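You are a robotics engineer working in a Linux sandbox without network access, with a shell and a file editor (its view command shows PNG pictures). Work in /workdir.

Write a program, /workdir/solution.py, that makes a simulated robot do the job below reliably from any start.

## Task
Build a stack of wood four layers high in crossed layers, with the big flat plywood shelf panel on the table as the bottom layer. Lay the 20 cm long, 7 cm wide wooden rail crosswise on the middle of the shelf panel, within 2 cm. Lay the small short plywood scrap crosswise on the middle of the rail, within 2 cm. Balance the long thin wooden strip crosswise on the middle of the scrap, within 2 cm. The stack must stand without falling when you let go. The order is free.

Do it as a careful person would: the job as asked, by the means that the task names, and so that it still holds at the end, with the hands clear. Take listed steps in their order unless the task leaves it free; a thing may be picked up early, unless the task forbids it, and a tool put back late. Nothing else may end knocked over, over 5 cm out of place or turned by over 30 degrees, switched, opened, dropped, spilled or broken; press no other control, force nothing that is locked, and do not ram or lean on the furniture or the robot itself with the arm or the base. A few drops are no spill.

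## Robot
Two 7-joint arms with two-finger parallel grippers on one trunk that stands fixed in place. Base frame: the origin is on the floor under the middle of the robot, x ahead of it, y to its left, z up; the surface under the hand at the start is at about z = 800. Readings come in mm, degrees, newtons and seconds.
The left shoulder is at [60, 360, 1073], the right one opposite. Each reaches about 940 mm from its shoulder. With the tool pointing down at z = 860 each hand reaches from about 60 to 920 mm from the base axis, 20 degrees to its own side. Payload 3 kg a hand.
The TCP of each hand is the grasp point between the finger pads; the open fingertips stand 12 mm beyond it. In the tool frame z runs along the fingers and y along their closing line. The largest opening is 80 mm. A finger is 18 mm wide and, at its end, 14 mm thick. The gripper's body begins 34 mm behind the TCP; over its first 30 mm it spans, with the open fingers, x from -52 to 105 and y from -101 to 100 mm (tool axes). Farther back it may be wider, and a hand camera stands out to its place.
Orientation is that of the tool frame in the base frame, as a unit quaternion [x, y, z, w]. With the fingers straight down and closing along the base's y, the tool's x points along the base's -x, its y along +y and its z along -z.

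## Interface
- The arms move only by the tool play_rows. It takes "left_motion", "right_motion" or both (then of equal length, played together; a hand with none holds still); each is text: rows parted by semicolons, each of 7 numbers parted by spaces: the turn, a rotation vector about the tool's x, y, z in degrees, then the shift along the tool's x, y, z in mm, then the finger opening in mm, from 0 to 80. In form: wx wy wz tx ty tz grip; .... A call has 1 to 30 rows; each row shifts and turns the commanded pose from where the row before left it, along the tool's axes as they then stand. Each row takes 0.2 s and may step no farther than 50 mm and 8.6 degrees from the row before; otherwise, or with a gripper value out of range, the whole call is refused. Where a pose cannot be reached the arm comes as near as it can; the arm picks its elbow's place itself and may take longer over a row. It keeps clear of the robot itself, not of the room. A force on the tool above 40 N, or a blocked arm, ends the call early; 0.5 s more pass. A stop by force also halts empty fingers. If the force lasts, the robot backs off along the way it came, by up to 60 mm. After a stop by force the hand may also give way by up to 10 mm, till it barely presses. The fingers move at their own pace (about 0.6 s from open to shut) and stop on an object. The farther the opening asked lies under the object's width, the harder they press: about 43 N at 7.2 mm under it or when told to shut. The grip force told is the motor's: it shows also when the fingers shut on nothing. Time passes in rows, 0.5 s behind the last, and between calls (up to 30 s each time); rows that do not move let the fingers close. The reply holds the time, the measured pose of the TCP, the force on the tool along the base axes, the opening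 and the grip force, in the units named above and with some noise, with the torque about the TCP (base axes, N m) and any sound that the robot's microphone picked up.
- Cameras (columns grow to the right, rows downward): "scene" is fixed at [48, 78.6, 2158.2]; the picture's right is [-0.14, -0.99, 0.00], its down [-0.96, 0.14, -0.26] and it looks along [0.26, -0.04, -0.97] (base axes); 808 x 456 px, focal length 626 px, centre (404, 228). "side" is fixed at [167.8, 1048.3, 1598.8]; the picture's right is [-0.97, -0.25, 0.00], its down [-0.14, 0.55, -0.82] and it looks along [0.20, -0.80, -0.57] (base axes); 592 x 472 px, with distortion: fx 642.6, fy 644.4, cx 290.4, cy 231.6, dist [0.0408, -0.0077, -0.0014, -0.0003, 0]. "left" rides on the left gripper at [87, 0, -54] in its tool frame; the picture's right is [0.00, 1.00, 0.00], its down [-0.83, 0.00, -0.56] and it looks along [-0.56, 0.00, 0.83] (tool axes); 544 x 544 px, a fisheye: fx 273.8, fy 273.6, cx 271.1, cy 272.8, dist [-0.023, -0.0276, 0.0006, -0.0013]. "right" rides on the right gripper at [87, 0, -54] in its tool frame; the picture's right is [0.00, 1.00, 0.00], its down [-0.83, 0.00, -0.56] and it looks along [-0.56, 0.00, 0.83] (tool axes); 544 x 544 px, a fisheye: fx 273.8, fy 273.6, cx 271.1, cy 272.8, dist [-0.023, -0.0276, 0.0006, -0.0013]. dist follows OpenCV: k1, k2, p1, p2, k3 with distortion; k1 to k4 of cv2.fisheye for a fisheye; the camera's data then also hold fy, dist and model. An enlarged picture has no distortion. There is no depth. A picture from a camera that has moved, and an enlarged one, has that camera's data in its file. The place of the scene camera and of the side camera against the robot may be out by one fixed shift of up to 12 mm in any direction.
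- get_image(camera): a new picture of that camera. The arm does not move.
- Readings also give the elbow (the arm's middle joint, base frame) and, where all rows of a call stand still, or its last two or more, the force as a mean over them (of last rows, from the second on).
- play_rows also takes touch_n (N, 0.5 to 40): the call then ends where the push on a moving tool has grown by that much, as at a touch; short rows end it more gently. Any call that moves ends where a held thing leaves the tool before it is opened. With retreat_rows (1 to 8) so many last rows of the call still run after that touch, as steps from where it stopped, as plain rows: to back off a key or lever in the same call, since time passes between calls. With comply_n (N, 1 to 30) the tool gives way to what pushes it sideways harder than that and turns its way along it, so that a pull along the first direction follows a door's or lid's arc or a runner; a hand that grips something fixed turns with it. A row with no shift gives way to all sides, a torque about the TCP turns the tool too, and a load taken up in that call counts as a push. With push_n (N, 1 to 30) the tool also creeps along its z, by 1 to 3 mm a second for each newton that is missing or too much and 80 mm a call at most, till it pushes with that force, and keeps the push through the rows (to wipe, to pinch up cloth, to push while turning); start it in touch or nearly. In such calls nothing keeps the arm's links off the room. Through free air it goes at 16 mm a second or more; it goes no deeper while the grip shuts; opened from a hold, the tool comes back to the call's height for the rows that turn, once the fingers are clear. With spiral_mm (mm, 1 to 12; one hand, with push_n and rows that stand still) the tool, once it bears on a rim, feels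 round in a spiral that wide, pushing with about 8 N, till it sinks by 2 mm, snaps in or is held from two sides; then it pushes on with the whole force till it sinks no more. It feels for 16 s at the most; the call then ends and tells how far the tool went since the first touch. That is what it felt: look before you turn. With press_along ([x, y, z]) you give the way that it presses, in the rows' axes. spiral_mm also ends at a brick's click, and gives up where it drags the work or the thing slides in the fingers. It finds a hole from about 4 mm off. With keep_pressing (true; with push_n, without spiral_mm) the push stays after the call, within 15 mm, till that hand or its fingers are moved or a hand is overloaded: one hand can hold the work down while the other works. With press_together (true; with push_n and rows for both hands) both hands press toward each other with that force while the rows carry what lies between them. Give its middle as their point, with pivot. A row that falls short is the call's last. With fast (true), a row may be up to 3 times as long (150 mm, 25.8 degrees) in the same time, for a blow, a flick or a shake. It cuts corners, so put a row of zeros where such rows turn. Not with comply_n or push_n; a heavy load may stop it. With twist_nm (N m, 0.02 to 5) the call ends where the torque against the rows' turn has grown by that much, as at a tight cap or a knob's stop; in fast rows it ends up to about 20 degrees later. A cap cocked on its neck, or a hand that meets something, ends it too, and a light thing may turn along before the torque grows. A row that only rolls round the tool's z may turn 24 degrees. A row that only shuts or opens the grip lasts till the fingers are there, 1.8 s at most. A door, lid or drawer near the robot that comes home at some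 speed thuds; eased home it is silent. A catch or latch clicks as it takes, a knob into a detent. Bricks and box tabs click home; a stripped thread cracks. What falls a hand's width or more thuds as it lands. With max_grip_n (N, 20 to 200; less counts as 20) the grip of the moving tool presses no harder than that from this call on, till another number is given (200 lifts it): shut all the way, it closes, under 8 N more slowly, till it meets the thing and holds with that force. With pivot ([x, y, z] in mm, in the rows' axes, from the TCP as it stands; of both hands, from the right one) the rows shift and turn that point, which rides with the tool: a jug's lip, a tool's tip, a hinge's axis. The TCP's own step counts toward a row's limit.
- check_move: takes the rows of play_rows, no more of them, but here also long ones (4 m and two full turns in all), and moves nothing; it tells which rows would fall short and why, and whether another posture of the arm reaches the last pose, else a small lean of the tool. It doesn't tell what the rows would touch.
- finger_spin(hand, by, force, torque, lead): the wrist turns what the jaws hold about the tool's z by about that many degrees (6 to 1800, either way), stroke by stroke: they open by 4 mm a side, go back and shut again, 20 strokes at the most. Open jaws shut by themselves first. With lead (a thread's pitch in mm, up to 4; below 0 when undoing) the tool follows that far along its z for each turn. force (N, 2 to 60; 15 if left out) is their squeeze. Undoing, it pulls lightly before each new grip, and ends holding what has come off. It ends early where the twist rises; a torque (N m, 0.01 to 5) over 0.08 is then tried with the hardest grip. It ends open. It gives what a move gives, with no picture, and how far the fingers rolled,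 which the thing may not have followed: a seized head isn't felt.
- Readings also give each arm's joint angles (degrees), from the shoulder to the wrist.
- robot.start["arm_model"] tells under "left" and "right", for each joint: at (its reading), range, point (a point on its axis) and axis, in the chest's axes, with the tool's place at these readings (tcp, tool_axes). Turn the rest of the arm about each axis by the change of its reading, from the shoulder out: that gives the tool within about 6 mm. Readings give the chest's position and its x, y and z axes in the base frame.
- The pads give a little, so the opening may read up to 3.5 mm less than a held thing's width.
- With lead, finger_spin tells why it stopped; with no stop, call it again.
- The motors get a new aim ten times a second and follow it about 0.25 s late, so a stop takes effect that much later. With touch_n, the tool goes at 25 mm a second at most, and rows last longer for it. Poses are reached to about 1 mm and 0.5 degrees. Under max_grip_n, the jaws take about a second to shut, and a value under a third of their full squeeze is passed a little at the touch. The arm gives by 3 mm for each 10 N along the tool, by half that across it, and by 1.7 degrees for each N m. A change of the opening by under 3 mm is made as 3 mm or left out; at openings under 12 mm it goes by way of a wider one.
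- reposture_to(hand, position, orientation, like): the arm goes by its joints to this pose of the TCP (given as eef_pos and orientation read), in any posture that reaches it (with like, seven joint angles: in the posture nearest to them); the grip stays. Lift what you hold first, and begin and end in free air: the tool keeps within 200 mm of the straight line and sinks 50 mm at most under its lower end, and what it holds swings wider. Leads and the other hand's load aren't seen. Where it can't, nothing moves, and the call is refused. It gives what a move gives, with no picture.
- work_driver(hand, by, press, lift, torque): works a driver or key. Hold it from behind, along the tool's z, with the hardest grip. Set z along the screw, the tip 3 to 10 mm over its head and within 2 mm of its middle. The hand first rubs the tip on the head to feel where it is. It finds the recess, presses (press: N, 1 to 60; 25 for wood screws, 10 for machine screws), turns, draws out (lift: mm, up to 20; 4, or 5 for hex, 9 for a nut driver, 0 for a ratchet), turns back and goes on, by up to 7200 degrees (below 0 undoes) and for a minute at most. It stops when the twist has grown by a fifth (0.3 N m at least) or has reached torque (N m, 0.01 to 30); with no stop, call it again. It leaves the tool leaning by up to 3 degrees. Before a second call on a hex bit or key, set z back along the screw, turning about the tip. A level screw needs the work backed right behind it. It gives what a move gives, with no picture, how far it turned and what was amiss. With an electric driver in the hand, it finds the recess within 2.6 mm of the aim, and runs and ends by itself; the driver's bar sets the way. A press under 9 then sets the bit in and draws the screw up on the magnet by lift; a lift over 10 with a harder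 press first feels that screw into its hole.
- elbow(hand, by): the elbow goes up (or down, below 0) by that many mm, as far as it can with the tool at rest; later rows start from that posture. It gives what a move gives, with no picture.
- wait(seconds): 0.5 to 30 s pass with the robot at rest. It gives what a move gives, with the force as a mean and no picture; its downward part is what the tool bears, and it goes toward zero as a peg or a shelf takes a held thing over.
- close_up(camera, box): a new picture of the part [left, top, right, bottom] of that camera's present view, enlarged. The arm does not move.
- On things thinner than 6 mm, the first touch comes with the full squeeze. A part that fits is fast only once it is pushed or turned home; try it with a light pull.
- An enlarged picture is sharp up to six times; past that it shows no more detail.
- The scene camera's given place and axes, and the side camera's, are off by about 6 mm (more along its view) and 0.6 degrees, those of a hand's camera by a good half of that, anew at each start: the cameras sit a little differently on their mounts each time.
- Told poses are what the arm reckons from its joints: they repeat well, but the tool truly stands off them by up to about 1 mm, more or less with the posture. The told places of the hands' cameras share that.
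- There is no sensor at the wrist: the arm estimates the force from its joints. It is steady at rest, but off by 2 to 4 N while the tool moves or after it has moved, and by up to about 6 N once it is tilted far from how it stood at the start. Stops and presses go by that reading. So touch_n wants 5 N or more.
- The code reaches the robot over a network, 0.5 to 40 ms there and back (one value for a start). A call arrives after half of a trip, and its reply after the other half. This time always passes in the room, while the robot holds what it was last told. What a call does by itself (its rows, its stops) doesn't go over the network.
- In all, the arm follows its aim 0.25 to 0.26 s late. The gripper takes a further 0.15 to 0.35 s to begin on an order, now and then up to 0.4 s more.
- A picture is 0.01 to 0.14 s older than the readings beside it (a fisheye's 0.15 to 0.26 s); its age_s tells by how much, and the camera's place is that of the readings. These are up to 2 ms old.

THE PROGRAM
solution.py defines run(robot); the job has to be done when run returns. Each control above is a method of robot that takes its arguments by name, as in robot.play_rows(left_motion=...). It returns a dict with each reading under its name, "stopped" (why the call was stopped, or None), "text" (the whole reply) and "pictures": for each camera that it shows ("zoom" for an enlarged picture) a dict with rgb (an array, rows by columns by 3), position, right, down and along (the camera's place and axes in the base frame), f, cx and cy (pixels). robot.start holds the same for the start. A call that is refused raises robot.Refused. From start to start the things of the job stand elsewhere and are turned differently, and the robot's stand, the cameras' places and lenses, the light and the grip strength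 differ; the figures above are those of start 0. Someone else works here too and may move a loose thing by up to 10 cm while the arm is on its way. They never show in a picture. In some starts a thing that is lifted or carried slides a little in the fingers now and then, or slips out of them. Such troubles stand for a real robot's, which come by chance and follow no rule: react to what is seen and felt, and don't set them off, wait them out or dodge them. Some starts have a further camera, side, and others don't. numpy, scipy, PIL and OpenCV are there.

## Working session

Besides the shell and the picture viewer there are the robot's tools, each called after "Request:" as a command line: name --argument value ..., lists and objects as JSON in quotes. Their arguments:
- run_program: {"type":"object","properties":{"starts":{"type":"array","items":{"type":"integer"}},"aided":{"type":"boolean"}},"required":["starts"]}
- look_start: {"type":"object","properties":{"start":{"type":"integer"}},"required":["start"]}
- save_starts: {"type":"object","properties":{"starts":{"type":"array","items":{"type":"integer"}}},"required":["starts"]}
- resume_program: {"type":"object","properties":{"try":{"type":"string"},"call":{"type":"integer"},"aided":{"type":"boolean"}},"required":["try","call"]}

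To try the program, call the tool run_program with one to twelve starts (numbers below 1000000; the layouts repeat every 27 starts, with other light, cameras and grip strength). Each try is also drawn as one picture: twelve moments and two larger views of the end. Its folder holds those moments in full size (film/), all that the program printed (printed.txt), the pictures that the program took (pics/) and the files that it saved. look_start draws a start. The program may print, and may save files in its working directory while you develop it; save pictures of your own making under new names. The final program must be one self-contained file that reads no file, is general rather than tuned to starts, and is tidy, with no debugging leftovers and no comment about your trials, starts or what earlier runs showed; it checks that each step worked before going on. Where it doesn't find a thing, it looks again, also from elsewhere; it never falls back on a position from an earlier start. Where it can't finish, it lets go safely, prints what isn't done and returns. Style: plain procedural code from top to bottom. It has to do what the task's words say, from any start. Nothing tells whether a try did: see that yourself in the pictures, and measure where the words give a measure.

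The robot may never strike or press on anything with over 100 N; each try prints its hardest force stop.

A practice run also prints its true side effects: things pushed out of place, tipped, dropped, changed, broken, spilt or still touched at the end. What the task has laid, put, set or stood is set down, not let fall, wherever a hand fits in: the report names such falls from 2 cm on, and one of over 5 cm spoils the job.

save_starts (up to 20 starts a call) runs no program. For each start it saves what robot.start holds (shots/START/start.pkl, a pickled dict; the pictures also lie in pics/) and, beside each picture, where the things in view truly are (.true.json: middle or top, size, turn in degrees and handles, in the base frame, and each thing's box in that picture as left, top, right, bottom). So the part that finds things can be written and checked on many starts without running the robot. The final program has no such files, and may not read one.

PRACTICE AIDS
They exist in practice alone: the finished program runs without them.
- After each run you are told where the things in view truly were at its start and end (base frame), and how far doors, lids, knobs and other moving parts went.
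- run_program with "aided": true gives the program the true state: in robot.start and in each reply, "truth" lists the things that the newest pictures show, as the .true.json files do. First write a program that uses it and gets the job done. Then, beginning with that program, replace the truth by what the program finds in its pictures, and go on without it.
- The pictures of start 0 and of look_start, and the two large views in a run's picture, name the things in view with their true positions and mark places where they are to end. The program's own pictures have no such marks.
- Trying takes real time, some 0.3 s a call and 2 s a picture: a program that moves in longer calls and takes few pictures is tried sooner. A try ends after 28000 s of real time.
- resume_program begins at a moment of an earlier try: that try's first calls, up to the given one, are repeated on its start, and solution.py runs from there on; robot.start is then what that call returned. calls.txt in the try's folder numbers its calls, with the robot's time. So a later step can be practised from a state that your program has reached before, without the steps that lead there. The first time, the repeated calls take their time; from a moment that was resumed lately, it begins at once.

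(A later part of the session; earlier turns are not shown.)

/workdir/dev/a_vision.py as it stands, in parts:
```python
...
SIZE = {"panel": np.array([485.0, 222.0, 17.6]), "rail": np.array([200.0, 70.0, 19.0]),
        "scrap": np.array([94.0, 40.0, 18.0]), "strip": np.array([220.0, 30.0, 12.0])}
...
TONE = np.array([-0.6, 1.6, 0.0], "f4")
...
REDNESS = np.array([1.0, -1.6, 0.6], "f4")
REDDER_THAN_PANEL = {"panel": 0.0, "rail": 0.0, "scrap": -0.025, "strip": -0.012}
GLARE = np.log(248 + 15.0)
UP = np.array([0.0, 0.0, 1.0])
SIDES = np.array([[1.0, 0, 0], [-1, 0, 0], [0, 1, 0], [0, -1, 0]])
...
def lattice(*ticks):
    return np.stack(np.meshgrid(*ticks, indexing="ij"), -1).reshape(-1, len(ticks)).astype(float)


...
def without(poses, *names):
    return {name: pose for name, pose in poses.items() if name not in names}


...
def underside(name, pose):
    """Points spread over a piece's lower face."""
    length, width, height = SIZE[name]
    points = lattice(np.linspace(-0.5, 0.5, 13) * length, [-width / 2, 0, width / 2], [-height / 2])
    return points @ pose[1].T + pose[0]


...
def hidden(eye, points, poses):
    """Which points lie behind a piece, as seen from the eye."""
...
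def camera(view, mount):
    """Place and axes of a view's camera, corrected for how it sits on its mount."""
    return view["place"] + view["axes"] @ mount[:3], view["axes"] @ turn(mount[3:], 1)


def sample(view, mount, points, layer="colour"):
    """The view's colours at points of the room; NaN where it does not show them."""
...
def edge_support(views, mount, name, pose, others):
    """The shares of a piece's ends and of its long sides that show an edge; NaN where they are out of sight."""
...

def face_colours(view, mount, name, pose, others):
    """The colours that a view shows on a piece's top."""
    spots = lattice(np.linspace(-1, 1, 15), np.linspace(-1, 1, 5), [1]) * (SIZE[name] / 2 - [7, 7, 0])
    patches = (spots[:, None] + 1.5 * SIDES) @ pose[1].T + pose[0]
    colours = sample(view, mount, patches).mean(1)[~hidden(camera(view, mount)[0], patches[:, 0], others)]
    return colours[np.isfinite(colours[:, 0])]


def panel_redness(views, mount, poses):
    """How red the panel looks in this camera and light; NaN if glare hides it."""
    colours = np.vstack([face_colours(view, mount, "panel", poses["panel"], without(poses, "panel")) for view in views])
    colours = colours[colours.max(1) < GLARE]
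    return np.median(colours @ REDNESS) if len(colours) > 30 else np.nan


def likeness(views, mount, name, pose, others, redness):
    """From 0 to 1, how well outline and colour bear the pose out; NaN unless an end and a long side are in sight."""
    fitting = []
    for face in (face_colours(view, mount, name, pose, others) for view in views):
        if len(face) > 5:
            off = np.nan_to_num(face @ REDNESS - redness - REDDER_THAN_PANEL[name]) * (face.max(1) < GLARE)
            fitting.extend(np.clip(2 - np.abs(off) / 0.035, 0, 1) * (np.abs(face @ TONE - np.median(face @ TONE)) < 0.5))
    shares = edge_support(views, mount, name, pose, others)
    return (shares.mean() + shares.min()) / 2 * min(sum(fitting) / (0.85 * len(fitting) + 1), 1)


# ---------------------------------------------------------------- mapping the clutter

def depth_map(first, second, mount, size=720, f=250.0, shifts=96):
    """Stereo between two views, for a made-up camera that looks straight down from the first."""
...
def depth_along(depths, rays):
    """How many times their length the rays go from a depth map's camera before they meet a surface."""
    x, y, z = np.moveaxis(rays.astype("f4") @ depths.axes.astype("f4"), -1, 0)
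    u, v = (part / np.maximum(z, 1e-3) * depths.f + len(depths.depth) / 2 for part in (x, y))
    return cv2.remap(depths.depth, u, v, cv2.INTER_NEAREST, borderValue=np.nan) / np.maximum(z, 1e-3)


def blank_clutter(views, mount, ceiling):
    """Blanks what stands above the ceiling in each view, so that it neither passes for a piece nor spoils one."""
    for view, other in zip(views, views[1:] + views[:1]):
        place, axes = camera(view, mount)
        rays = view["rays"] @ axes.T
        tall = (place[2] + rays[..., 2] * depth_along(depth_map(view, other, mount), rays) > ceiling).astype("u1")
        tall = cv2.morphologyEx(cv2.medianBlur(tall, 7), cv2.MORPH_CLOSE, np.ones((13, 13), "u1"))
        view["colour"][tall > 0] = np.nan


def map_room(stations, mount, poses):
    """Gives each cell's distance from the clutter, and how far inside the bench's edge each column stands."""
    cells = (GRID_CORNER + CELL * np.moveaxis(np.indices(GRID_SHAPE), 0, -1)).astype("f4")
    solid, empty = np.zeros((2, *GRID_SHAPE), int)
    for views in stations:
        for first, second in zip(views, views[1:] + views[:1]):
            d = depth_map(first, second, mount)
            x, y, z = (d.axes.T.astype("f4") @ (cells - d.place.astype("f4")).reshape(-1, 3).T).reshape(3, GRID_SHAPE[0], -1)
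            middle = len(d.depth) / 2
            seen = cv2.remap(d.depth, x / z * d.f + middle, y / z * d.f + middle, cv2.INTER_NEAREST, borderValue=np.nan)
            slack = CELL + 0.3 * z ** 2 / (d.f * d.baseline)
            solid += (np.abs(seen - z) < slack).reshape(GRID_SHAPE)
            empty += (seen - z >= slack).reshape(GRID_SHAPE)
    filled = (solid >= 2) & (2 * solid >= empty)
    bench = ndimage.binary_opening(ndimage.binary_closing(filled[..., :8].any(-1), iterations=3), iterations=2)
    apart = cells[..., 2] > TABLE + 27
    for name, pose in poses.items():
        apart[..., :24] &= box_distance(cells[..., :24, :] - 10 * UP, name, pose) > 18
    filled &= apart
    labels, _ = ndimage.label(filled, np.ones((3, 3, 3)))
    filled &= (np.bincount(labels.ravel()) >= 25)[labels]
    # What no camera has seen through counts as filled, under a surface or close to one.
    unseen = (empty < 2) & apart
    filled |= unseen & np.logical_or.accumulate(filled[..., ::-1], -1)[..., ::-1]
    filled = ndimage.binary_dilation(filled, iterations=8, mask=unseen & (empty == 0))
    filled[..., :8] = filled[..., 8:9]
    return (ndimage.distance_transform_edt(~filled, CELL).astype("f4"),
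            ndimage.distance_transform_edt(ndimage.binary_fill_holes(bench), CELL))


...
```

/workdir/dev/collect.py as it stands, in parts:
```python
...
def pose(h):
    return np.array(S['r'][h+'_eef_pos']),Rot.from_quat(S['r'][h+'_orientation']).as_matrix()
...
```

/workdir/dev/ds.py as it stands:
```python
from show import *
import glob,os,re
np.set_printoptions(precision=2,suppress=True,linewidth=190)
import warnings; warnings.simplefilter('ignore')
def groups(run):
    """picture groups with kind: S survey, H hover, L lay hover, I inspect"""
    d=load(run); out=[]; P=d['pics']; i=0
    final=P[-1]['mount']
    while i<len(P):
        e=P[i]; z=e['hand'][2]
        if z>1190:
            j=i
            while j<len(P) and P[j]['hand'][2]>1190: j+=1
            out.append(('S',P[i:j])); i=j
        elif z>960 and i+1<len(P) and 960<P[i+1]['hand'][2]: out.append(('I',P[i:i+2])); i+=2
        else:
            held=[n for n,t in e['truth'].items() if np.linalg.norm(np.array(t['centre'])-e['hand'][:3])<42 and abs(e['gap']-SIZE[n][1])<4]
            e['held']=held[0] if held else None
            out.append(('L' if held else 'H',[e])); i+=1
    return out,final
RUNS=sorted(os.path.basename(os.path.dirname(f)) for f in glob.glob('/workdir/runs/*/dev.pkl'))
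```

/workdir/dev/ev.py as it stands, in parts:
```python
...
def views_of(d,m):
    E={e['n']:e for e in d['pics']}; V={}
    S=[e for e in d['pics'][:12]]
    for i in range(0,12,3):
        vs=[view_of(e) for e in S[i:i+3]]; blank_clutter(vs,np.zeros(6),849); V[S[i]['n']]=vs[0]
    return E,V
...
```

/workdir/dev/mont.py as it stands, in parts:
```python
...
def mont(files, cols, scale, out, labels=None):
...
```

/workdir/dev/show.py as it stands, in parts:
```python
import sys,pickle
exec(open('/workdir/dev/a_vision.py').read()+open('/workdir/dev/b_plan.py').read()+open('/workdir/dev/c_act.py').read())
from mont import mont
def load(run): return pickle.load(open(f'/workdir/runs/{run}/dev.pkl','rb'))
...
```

View /workdir/dev/m1.png

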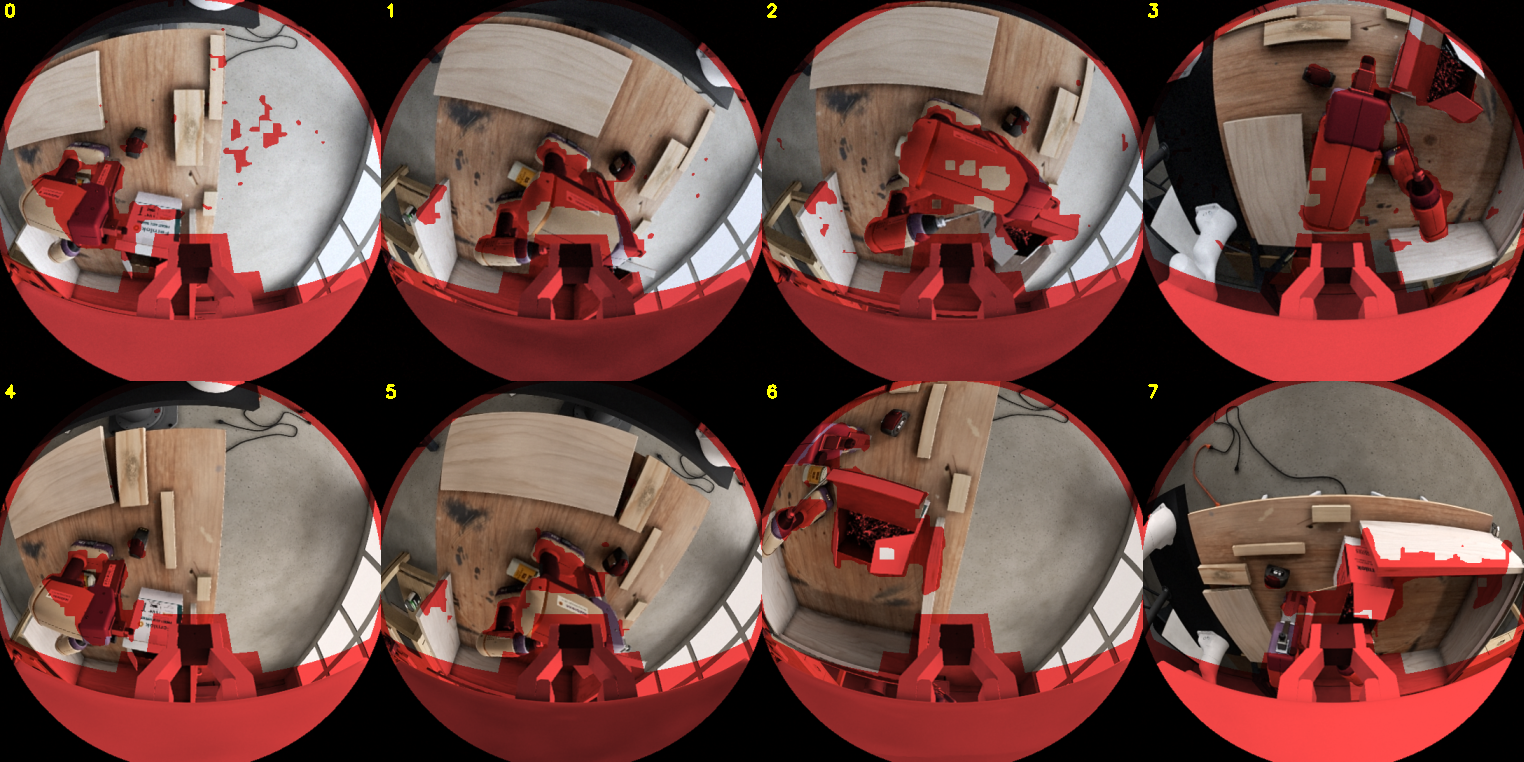

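```bash
cd /workdir/dev && python - <<'EOF'
s=open('a_vision.py').read()
a=s.index('def blank_clutter'); b=s.index('def map_room')
s=s[:a]+'''def blank_clutter(view, beside, mount, ceiling):
    """Blanks what stands above the ceiling in a view, so that it neither passes for a piece nor spoils one."""
    place, axes = camera(view, mount)
    rays = view["rays"] @ axes.T
    heights = np.fmin.reduce([place[2] + rays[..., 2] * depth_along(depth_map(view, other, mount), rays) for other in beside])
    tall = ndimage.binary_opening(heights > ceiling, iterations=3)
    tall = ndimage.binary_dilation(tall, iterations=20, mask=~(heights < ceiling))
    view["colour"][ndimage.binary_closing(tall, iterations=4)] = np.nan


'''+s[b:]
open('a_vision.py','w').write(s)
EOF
sed -i 's/blank_clutter(vs,np.zeros(6),849)/blank_clutter(vs[0],vs[1:],np.zeros(6),849)/' ev.py; time python ev.py | head -8; python - <<'EOF'
import sys; sys.path.insert(0,'/workdir/dev')
from ev import *
ims=[]
for run in ('009_start25','009_start2'):
    E,V=views_of(load(run),None)
    for n,v in V.items():
        im=E[n]['pic']['rgb'][...,::-1].copy(); k=np.isnan(v['colour'][...,0]); im[k]=im[k]*[0.3,0.3,1]; ims.append(im)
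mont(ims,4,0.7,'/workdir/dev/m1.png',list(range(8)))
for r in pickle.load(open('rows.pkl','rb')):
    if r[1][0]=='S' and (r[6]>0.6 and not r[4] or r[4] and not r[6]>0.75): print(r[0][9:],r[1],r[3],r[4],r[7][0].round(),'%.2f'%r[6],r[8])
EOF
```

```text
S2 panel  pos(9) [0.83 0.88 0.92 0.95 0.96] nan 0 err 1.7 2.9  neg(25) [0.61 0.51 0.41 0.4  0.37]
S2 rail   pos(9) [0.81 0.87 0.93 0.94 0.97] nan 0 err 1.0 1.7  neg(34) [0.57 0.49 0.48 0.43 0.4 ]
S2 scrap  pos(9) [0.69 0.7  0.73 0.84 0.89] nan 1 err 1.7 2.8  neg(81) [0.84 0.73 0.64 0.59 0.59]
S2 strip  pos(9) [0.6  0.62 0.8  0.81 0.85] nan 0 err 1.3 3.3  neg(66) [0.8  0.8  0.73 0.7  0.7 ]
S4 panel  pos(9) [0.84 0.86 0.87 0.88 0.91] nan 0 err 1.6 2.8  neg(24) [0.56 0.49 0.46 0.41 0.35]
S4 rail   pos(9) [0.85 0.88 0.9  0.97 0.98] nan 0 err 1.0 1.7  neg(34) [0.62 0.58 0.58 0.54 0.52]
S4 scrap  pos(9) [0.68 0.72 0.8  0.87 0.93] nan 0 err 1.4 2.2  neg(74) [1.   0.74 0.61 0.48 0.43]
S4 strip  pos(9) [0.83 0.83 0.84 0.91 0.91] nan 0 err 1.0 1.7  neg(55) [0.59 0.57 0.56 0.53 0.52]
0 S2 strip False [703. 166. 806.] 0.80 [1.   0.79]
0 S2 strip False [672. 169. 843.] 0.70 [1.   0.68]
13 S2 scrap False [531.  78. 846.] 0.84 [1.   0.79]
13 S4 scrap False [528.  79. 846.] 0.61 [0.75 0.71]
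2 S2 panel False [ 383. -120.  809.] 0.61 [0.84 0.55]
2 S2 scrap True [638. 304. 809.] 0.73 [0.9  0.67]
2 S2 strip True [522. 419. 806.] 0.62 [0.85 0.54]
2 S2 strip False [830. 178. 806.] 0.70 [1.  0.6]
2 S4 rail False [772. 221. 810.] 0.62 [0.67 0.9 ]
21 S2 strip False [702. 167. 806.] 0.61 [1.   0.61]
25 S2 scrap True [715. 361. 809.] 0.70 [0.89 0.64]
25 S2 scrap False [527.  27. 846.] 0.73 [0.76 0.77]
25 S2 strip False [696. 170. 806.] 0.63 [1.  0.6]
25 S2 strip False [669. 171. 843.] 0.73 [1.  0.8]
25 S4 scrap True [716. 362. 809.] 0.68 [0.88 0.62]
26 S2 scrap True [426. 365. 809.] 0.69 [0.86 0.63]
26 S2 strip False [702. 168. 806.] 0.80 [1.   0.77]
3 S2 scrap False [635.  55. 809.] 0.64 [0.91 0.8 ]
3 S4 scrap False [581.  25. 846.] 1.00 [1. 1.]
5 S2 strip False [315. 368. 806.] 0.61 [0.52 0.87]
5 S4 scrap False [719. 227. 809.] 0.74 [0.65 1.  ]
6 S2 scrap True [901. 295. 809.] nan [nan nan]
6 S2 strip True [694. 327. 806.] 0.60 [0.53 0.8 ]
6 S4 scrap True [898. 299. 809.] 0.72 [0.7  0.75]
real	1m45.207s
user	1m40.162s
sys	0m5.894s
```

View /workdir/dev/m1.png

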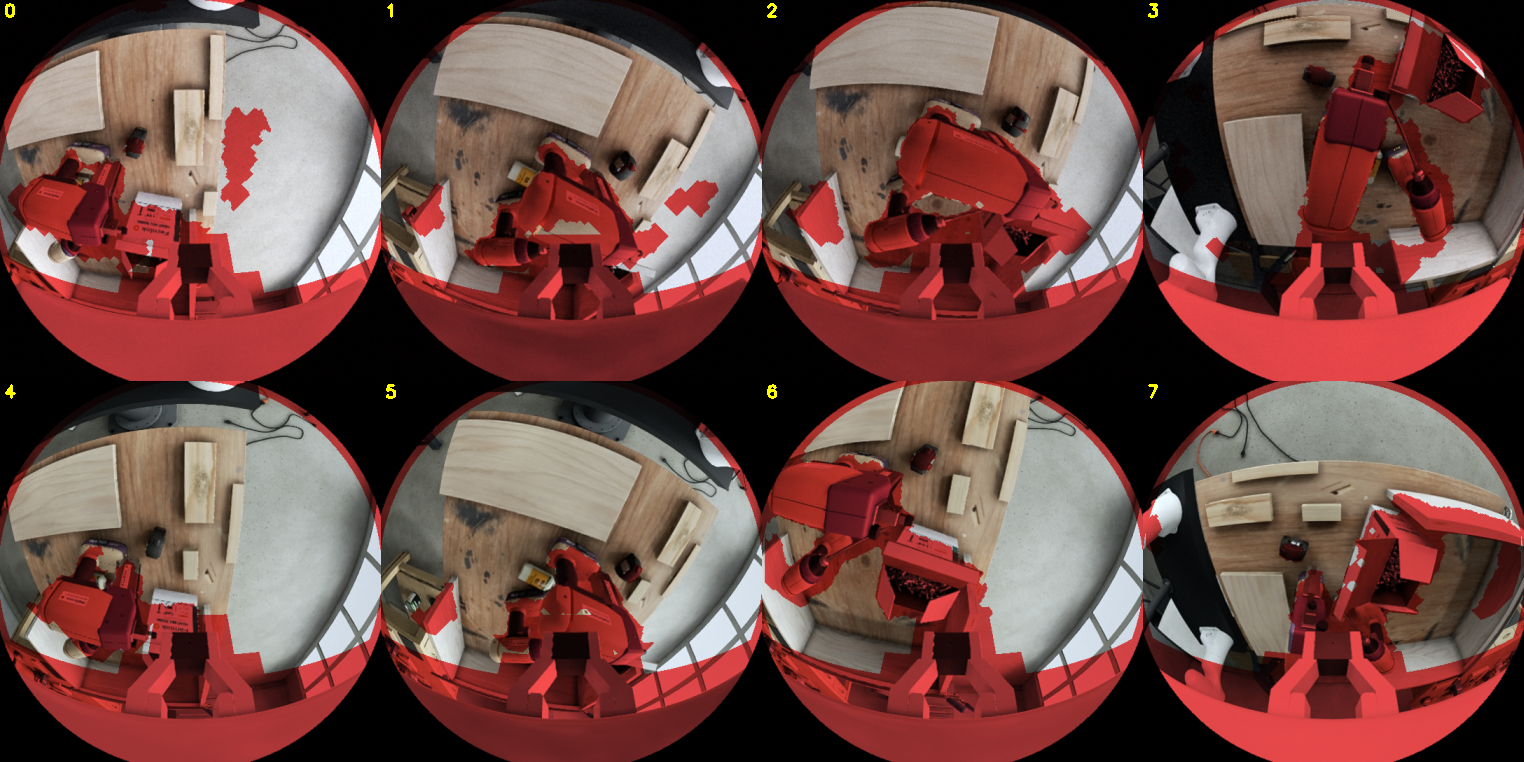

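```bash
cd /workdir/dev && python - <<'EOF'
s=open('a_vision.py').read()
a=s.index('def face_colours'); b=s.index('# ---------------------------------------------------------------- mapping')
s=s[:a]+'''def face_colours(views, mount, name, pose, others, layer="colour"):
    """The colours that each view shows at spots on a piece's top; NaN where it does not show them."""
    spots = lattice(np.linspace(-1, 1, 15), np.linspace(-1, 1, 5), [1]) * (SIZE[name] / 2 - [7, 7, 0])
    patches = (spots[:, None] + 1.5 * SIDES) @ pose[1].T + pose[0]
    return np.array([np.where(hidden(camera(view, mount)[0], patches[:, :1], others), np.nan,
                              sample(view, mount, patches, layer).mean(1)) for view in views])


def panel_redness(views, mount, poses):
    """How red the panel looks in this camera and light; NaN if glare hides it."""
    colours = face_colours(views, mount, "panel", poses["panel"], without(poses, "panel"))
    colours = colours[colours.max(-1) < GLARE]
    return np.median(colours @ REDNESS) if len(colours) > 30 else np.nan


def likeness(views, mount, name, pose, others, redness):
    """From 0 to 1, how well outline and colour bear the pose out; NaN unless an end and a long side are in sight."""
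    faces, whole = (face_colours(views, mount, name, pose, others, layer) for layer in ("colour", "whole"))
    uncovered = np.isfinite(faces).any(0).sum() / (np.isfinite(whole).any(0).sum() + 1)
    fitting = []
    for face in (face[np.isfinite(face[:, 0])] for face in faces):
        if len(face) > 5:
            off = np.nan_to_num(face @ REDNESS - redness - REDDER_THAN_PANEL[name]) * (face.max(1) < GLARE)
            fitting.extend(np.clip(2 - np.abs(off) / 0.035, 0, 1) * (np.abs(face @ TONE - np.median(face @ TONE)) < 0.5))
    shares = edge_support(views, mount, name, pose, others)
    return (shares.mean() + shares.min()) / 2 * min(sum(fitting) / (0.85 * len(fitting) + 1), 1) * min(uncovered / 0.8, 1)


'''+s[b:]
open('a_vision.py','w').write(s)
EOF
time python ev.py | head -19; python - <<'EOF'
import pickle,numpy as np
for r in pickle.load(open('/workdir/dev/rows.pkl','rb')):
    if r[1][0]=='S' and (r[6]>0.56 and not r[4] or r[4] and not r[6]>0.75): print(r[0][9:],r[1],r[3],r[4],r[7][0].round(),'%.2f'%r[6],r[8].round(2))
EOF
```

```text
S2 panel  pos(9) [0.83 0.88 0.92 0.95 0.96] nan 0 err 1.7 2.9  neg(25) [0.61 0.51 0.41 0.4  0.37]
S2 rail   pos(9) [0.81 0.87 0.93 0.94 0.97] nan 0 err 1.0 1.7  neg(34) [0.57 0.49 0.48 0.43 0.4 ]
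S2 scrap  pos(9) [0.69 0.7  0.73 0.84 0.89] nan 1 err 1.7 2.8  neg(81) [0.73 0.73 0.59 0.57 0.54]
S2 strip  pos(9) [0.6  0.62 0.8  0.81 0.85] nan 0 err 1.3 3.3  neg(66) [0.8  0.75 0.72 0.65 0.63]
S4 panel  pos(9) [0.84 0.86 0.87 0.88 0.91] nan 0 err 1.6 2.8  neg(24) [0.56 0.49 0.46 0.41 0.35]
S4 rail   pos(9) [0.85 0.88 0.9  0.97 0.98] nan 0 err 1.0 1.7  neg(34) [0.58 0.54 0.52 0.43 0.42]
S4 scrap  pos(9) [0.68 0.72 0.8  0.87 0.93] nan 0 err 1.4 2.2  neg(74) [0.74 0.61 0.58 0.38 0.38]
S4 strip  pos(9) [0.83 0.83 0.84 0.91 0.91] nan 0 err 1.0 1.7  neg(55) [0.58 0.57 0.53 0.52 0.45]
H  rail   pos(15) [0.75 1.   1.   1.   1.  ] nan 0 err 1.6 3.6  neg(156) [0.62 0.62 0.61 0.56 0.55]
H  scrap  pos(24) [0.81 0.91 0.91 0.98 0.99] nan 0 err 1.2 2.7  neg(266) [0.68 0.61 0.55 0.51 0.5 ]
H  strip  pos(13) [0.93 1.   1.   1.   1.  ] nan 0 err 1.0 1.7  neg(156) [0.97 0.69 0.63 0.6  0.55]
L  panel  pos(9) [0.62 0.64 0.7  0.73 0.8 ] nan 1 err 2.7 4.4  neg(108) [0.64 0.57 0.53 0.52 0.5 ]
L  rail   pos(9) [0.85 0.87 1.   1.   1.  ] nan 0 err 1.2 2.6  neg(107) [1.   0.72 0.71 0.7  0.64]
L  scrap  pos(9) [0.43 1.   1.   1.   1.  ] nan 1 err 1.5 2.3  neg(106) [0.54 0.52 0.5  0.4  0.39]
I  panel  pos(27) [0.78 0.79 0.85 0.93 0.94] nan 0 err 1.8 3.5  neg(324) [0.64 0.64 0.63 0.63 0.62]
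I  rail   pos(27) [0.71 0.75 0.77 0.84 0.85] nan 0 err 1.3 2.4  neg(324) [0.64 0.6  0.59 0.59 0.59]
I  scrap  pos(18) [0.61 0.91 0.94 0.95 0.96] nan 0 err 1.5 3.1  neg(215) [0.51 0.5  0.46 0.43 0.43]
I  strip  pos(9) [0.62 0.98 0.98 1.   1.  ] nan 0 err 1.8 4.6  neg(108) [0.63 0.58 0.55 0.54 0.51]
panel L support pos [0.71 0.75 0.8  0.82 0.87 0.88 0.95 1.   1.  ] neg pct [0.16 0.28 0.49 0.53]
0 S2 strip False [703. 166. 806.] 0.80 [1.   0.79]
0 S2 strip False [672. 169. 843.] 0.65 [1.   0.68]
13 S2 scrap False [531.  78. 846.] 0.73 [1.   0.79]
13 S4 scrap False [528.  79. 846.] 0.61 [0.75 0.71]
2 S2 panel False [ 383. -120.  809.] 0.61 [0.84 0.55]
2 S2 scrap True [638. 304. 809.] 0.73 [0.9  0.67]
2 S2 strip True [522. 419. 806.] 0.62 [0.85 0.54]
2 S2 strip False [752. 222. 806.] 0.59 [1.   0.49]
2 S4 strip False [747. 218. 806.] 0.58 [1.   0.45]
21 S2 strip False [702. 167. 806.] 0.61 [1.   0.61]
25 S2 scrap True [715. 361. 809.] 0.70 [0.89 0.64]
25 S2 scrap False [527.  27. 846.] 0.73 [0.76 0.77]
25 S2 strip False [696. 170. 806.] 0.63 [1.  0.6]
25 S2 strip False [669. 171. 843.] 0.72 [1.  0.8]
25 S4 scrap True [716. 362. 809.] 0.68 [0.88 0.62]
26 S2 scrap True [426. 365. 809.] 0.69 [0.86 0.63]
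26 S2 strip False [702. 168. 806.] 0.75 [1.   0.77]
26 S4 strip False [701. 167. 806.] 0.57 [0.66 0.66]
3 S2 rail False [363. 139. 810.] 0.57 [0.76 0.68]
3 S2 scrap False [407. 158. 846.] 0.57 [0.54 0.64]
3 S4 rail False [362. 141. 810.] 0.58 [0.82 0.6 ]
3 S4 scrap False [581.  25. 846.] 0.58 [1. 1.]
5 S2 strip False [315. 368. 806.] 0.61 [0.52 0.87]
5 S4 scrap False [719. 227. 809.] 0.74 [0.65 1.  ]
6 S2 scrap True [901. 295. 809.] nan [nan nan]
6 S2 scrap False [ 243. -163.  809.] 0.59 [0.53 0.76]
6 S2 strip True [694. 327. 806.] 0.60 [0.53 0.8 ]
6 S4 scrap True [898. 299. 809.] 0.72 [0.7  0.75]
real	1m47.737s
user	1m42.269s
sys	0m6.025s
```

```bash
cd /workdir/dev && python - <<'EOF'
s=open('a_vision.py').read()
a=s.index('def face_colours'); b=s.index('# ---------------------------------------------------------------- mapping')
s=s[:a]+'''def face_colours(view, mount, name, pose, others):
    """The colours that a view shows on a piece's top."""
    spots = lattice(np.linspace(-1, 1, 15), np.linspace(-1, 1, 5), [1]) * (SIZE[name] / 2 - [7, 7, 0])
    patches = (spots[:, None] + 1.5 * SIDES) @ pose[1].T + pose[0]
    colours = sample(view, mount, patches).mean(1)[~hidden(camera(view, mount)[0], patches[:, 0], others)]
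    return colours[np.isfinite(colours[:, 0])]


def panel_redness(views, mount, poses):
    """How red the panel looks in this camera and light; NaN if glare hides it."""
    colours = np.vstack([face_colours(view, mount, "panel", poses["panel"], without(poses, "panel")) for view in views])
    colours = colours[colours.max(1) < GLARE]
    return np.median(colours @ REDNESS) if len(colours) > 30 else np.nan


def likeness(views, mount, name, pose, others, redness):
    """From 0 to 1, how well outline and colour bear the pose out; NaN unless an end and a long side are in sight."""
    fitting = []
    for face in (face_colours(view, mount, name, pose, others) for view in views):
        if len(face) > 5:
            off = np.nan_to_num(face @ REDNESS - redness - REDDER_THAN_PANEL[name]) * (face.max(1) < GLARE)
            fitting.extend(np.clip(2 - np.abs(off) / 0.035, 0, 1) * (np.abs(face @ TONE - np.median(face @ TONE)) < 0.5))
    shares = edge_support(views, mount, name, pose, others)
    return (shares.mean() + shares.min()) / 2 * min(sum(fitting) / (0.85 * len(fitting) + 1), 1)


'''+s[b:]
s=s.replace('''def map_room(stations''','''def headroom(views, mount, name, pose, ceiling):
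    """The share of the ceiling over a piece that some view, with its clutter blanked, sees through."""
    spots = underside(name, pose)[:, None] * [1, 1, 0] + ceiling * UP
    return np.any([np.isfinite(sample(view, mount, spots)) for view in views], 0).mean()


def map_room(stations''')
open('a_vision.py','w').write(s)
EOF
python - <<'EOF'
import sys; sys.path.insert(0,'/workdir/dev')
from ev import *
rows=pickle.load(open('rows.pkl','rb')); P={'S2':[],'S4':[]}
for run in sorted(set(r[0] for r in rows)):
    m=pickle.load(open(f'set_{run}.pkl','rb'))[1]; E,V=views_of(load(run),m)
    for r in rows:
        if r[0]==run and r[1][0]=='S':
            h=headroom([V[i] for i in r[2]],m,r[3],r[7],849)
            if r[4]: P[r[1]].append(h)
            elif r[6]>0.56: print(r[0][9:],r[1],r[3],r[7][0].round(),'%.2f'%r[6],'head %.2f'%h)
for k in P: print(k,np.sort(P[k])[:8])
EOF
```

```text
0 S2 strip [703. 166. 806.] 0.80 head 0.44
0 S2 strip [672. 169. 843.] 0.65 head 0.74
13 S2 scrap [531.  78. 846.] 0.73 head 0.74
13 S4 scrap [528.  79. 846.] 0.61 head 0.79
2 S2 panel [ 383. -120.  809.] 0.61 head 0.95
2 S2 strip [752. 222. 806.] 0.59 head 0.33
2 S4 strip [747. 218. 806.] 0.58 head 0.56
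21 S2 strip [702. 167. 806.] 0.61 head 0.31
25 S2 scrap [527.  27. 846.] 0.73 head 0.85
25 S2 strip [696. 170. 806.] 0.63 head 0.44
25 S2 strip [669. 171. 843.] 0.72 head 0.74
26 S2 strip [702. 168. 806.] 0.75 head 0.31
26 S4 strip [701. 167. 806.] 0.57 head 0.62
3 S2 rail [363. 139. 810.] 0.57 head 1.00
3 S2 scrap [407. 158. 846.] 0.57 head 1.00
3 S4 rail [362. 141. 810.] 0.58 head 1.00
3 S4 scrap [581.  25. 846.] 0.58 head 0.56
5 S2 strip [315. 368. 806.] 0.61 head 1.00
5 S4 scrap [719. 227. 809.] 0.74 head 0.38
6 S2 scrap [ 243. -163.  809.] 0.59 head 1.00
S2 [0.05 0.9  0.9  0.92 0.92 0.92 0.95 0.95]
S4 [0.9  0.95 1.   1.   1.   1.   1.   1.  ]
```

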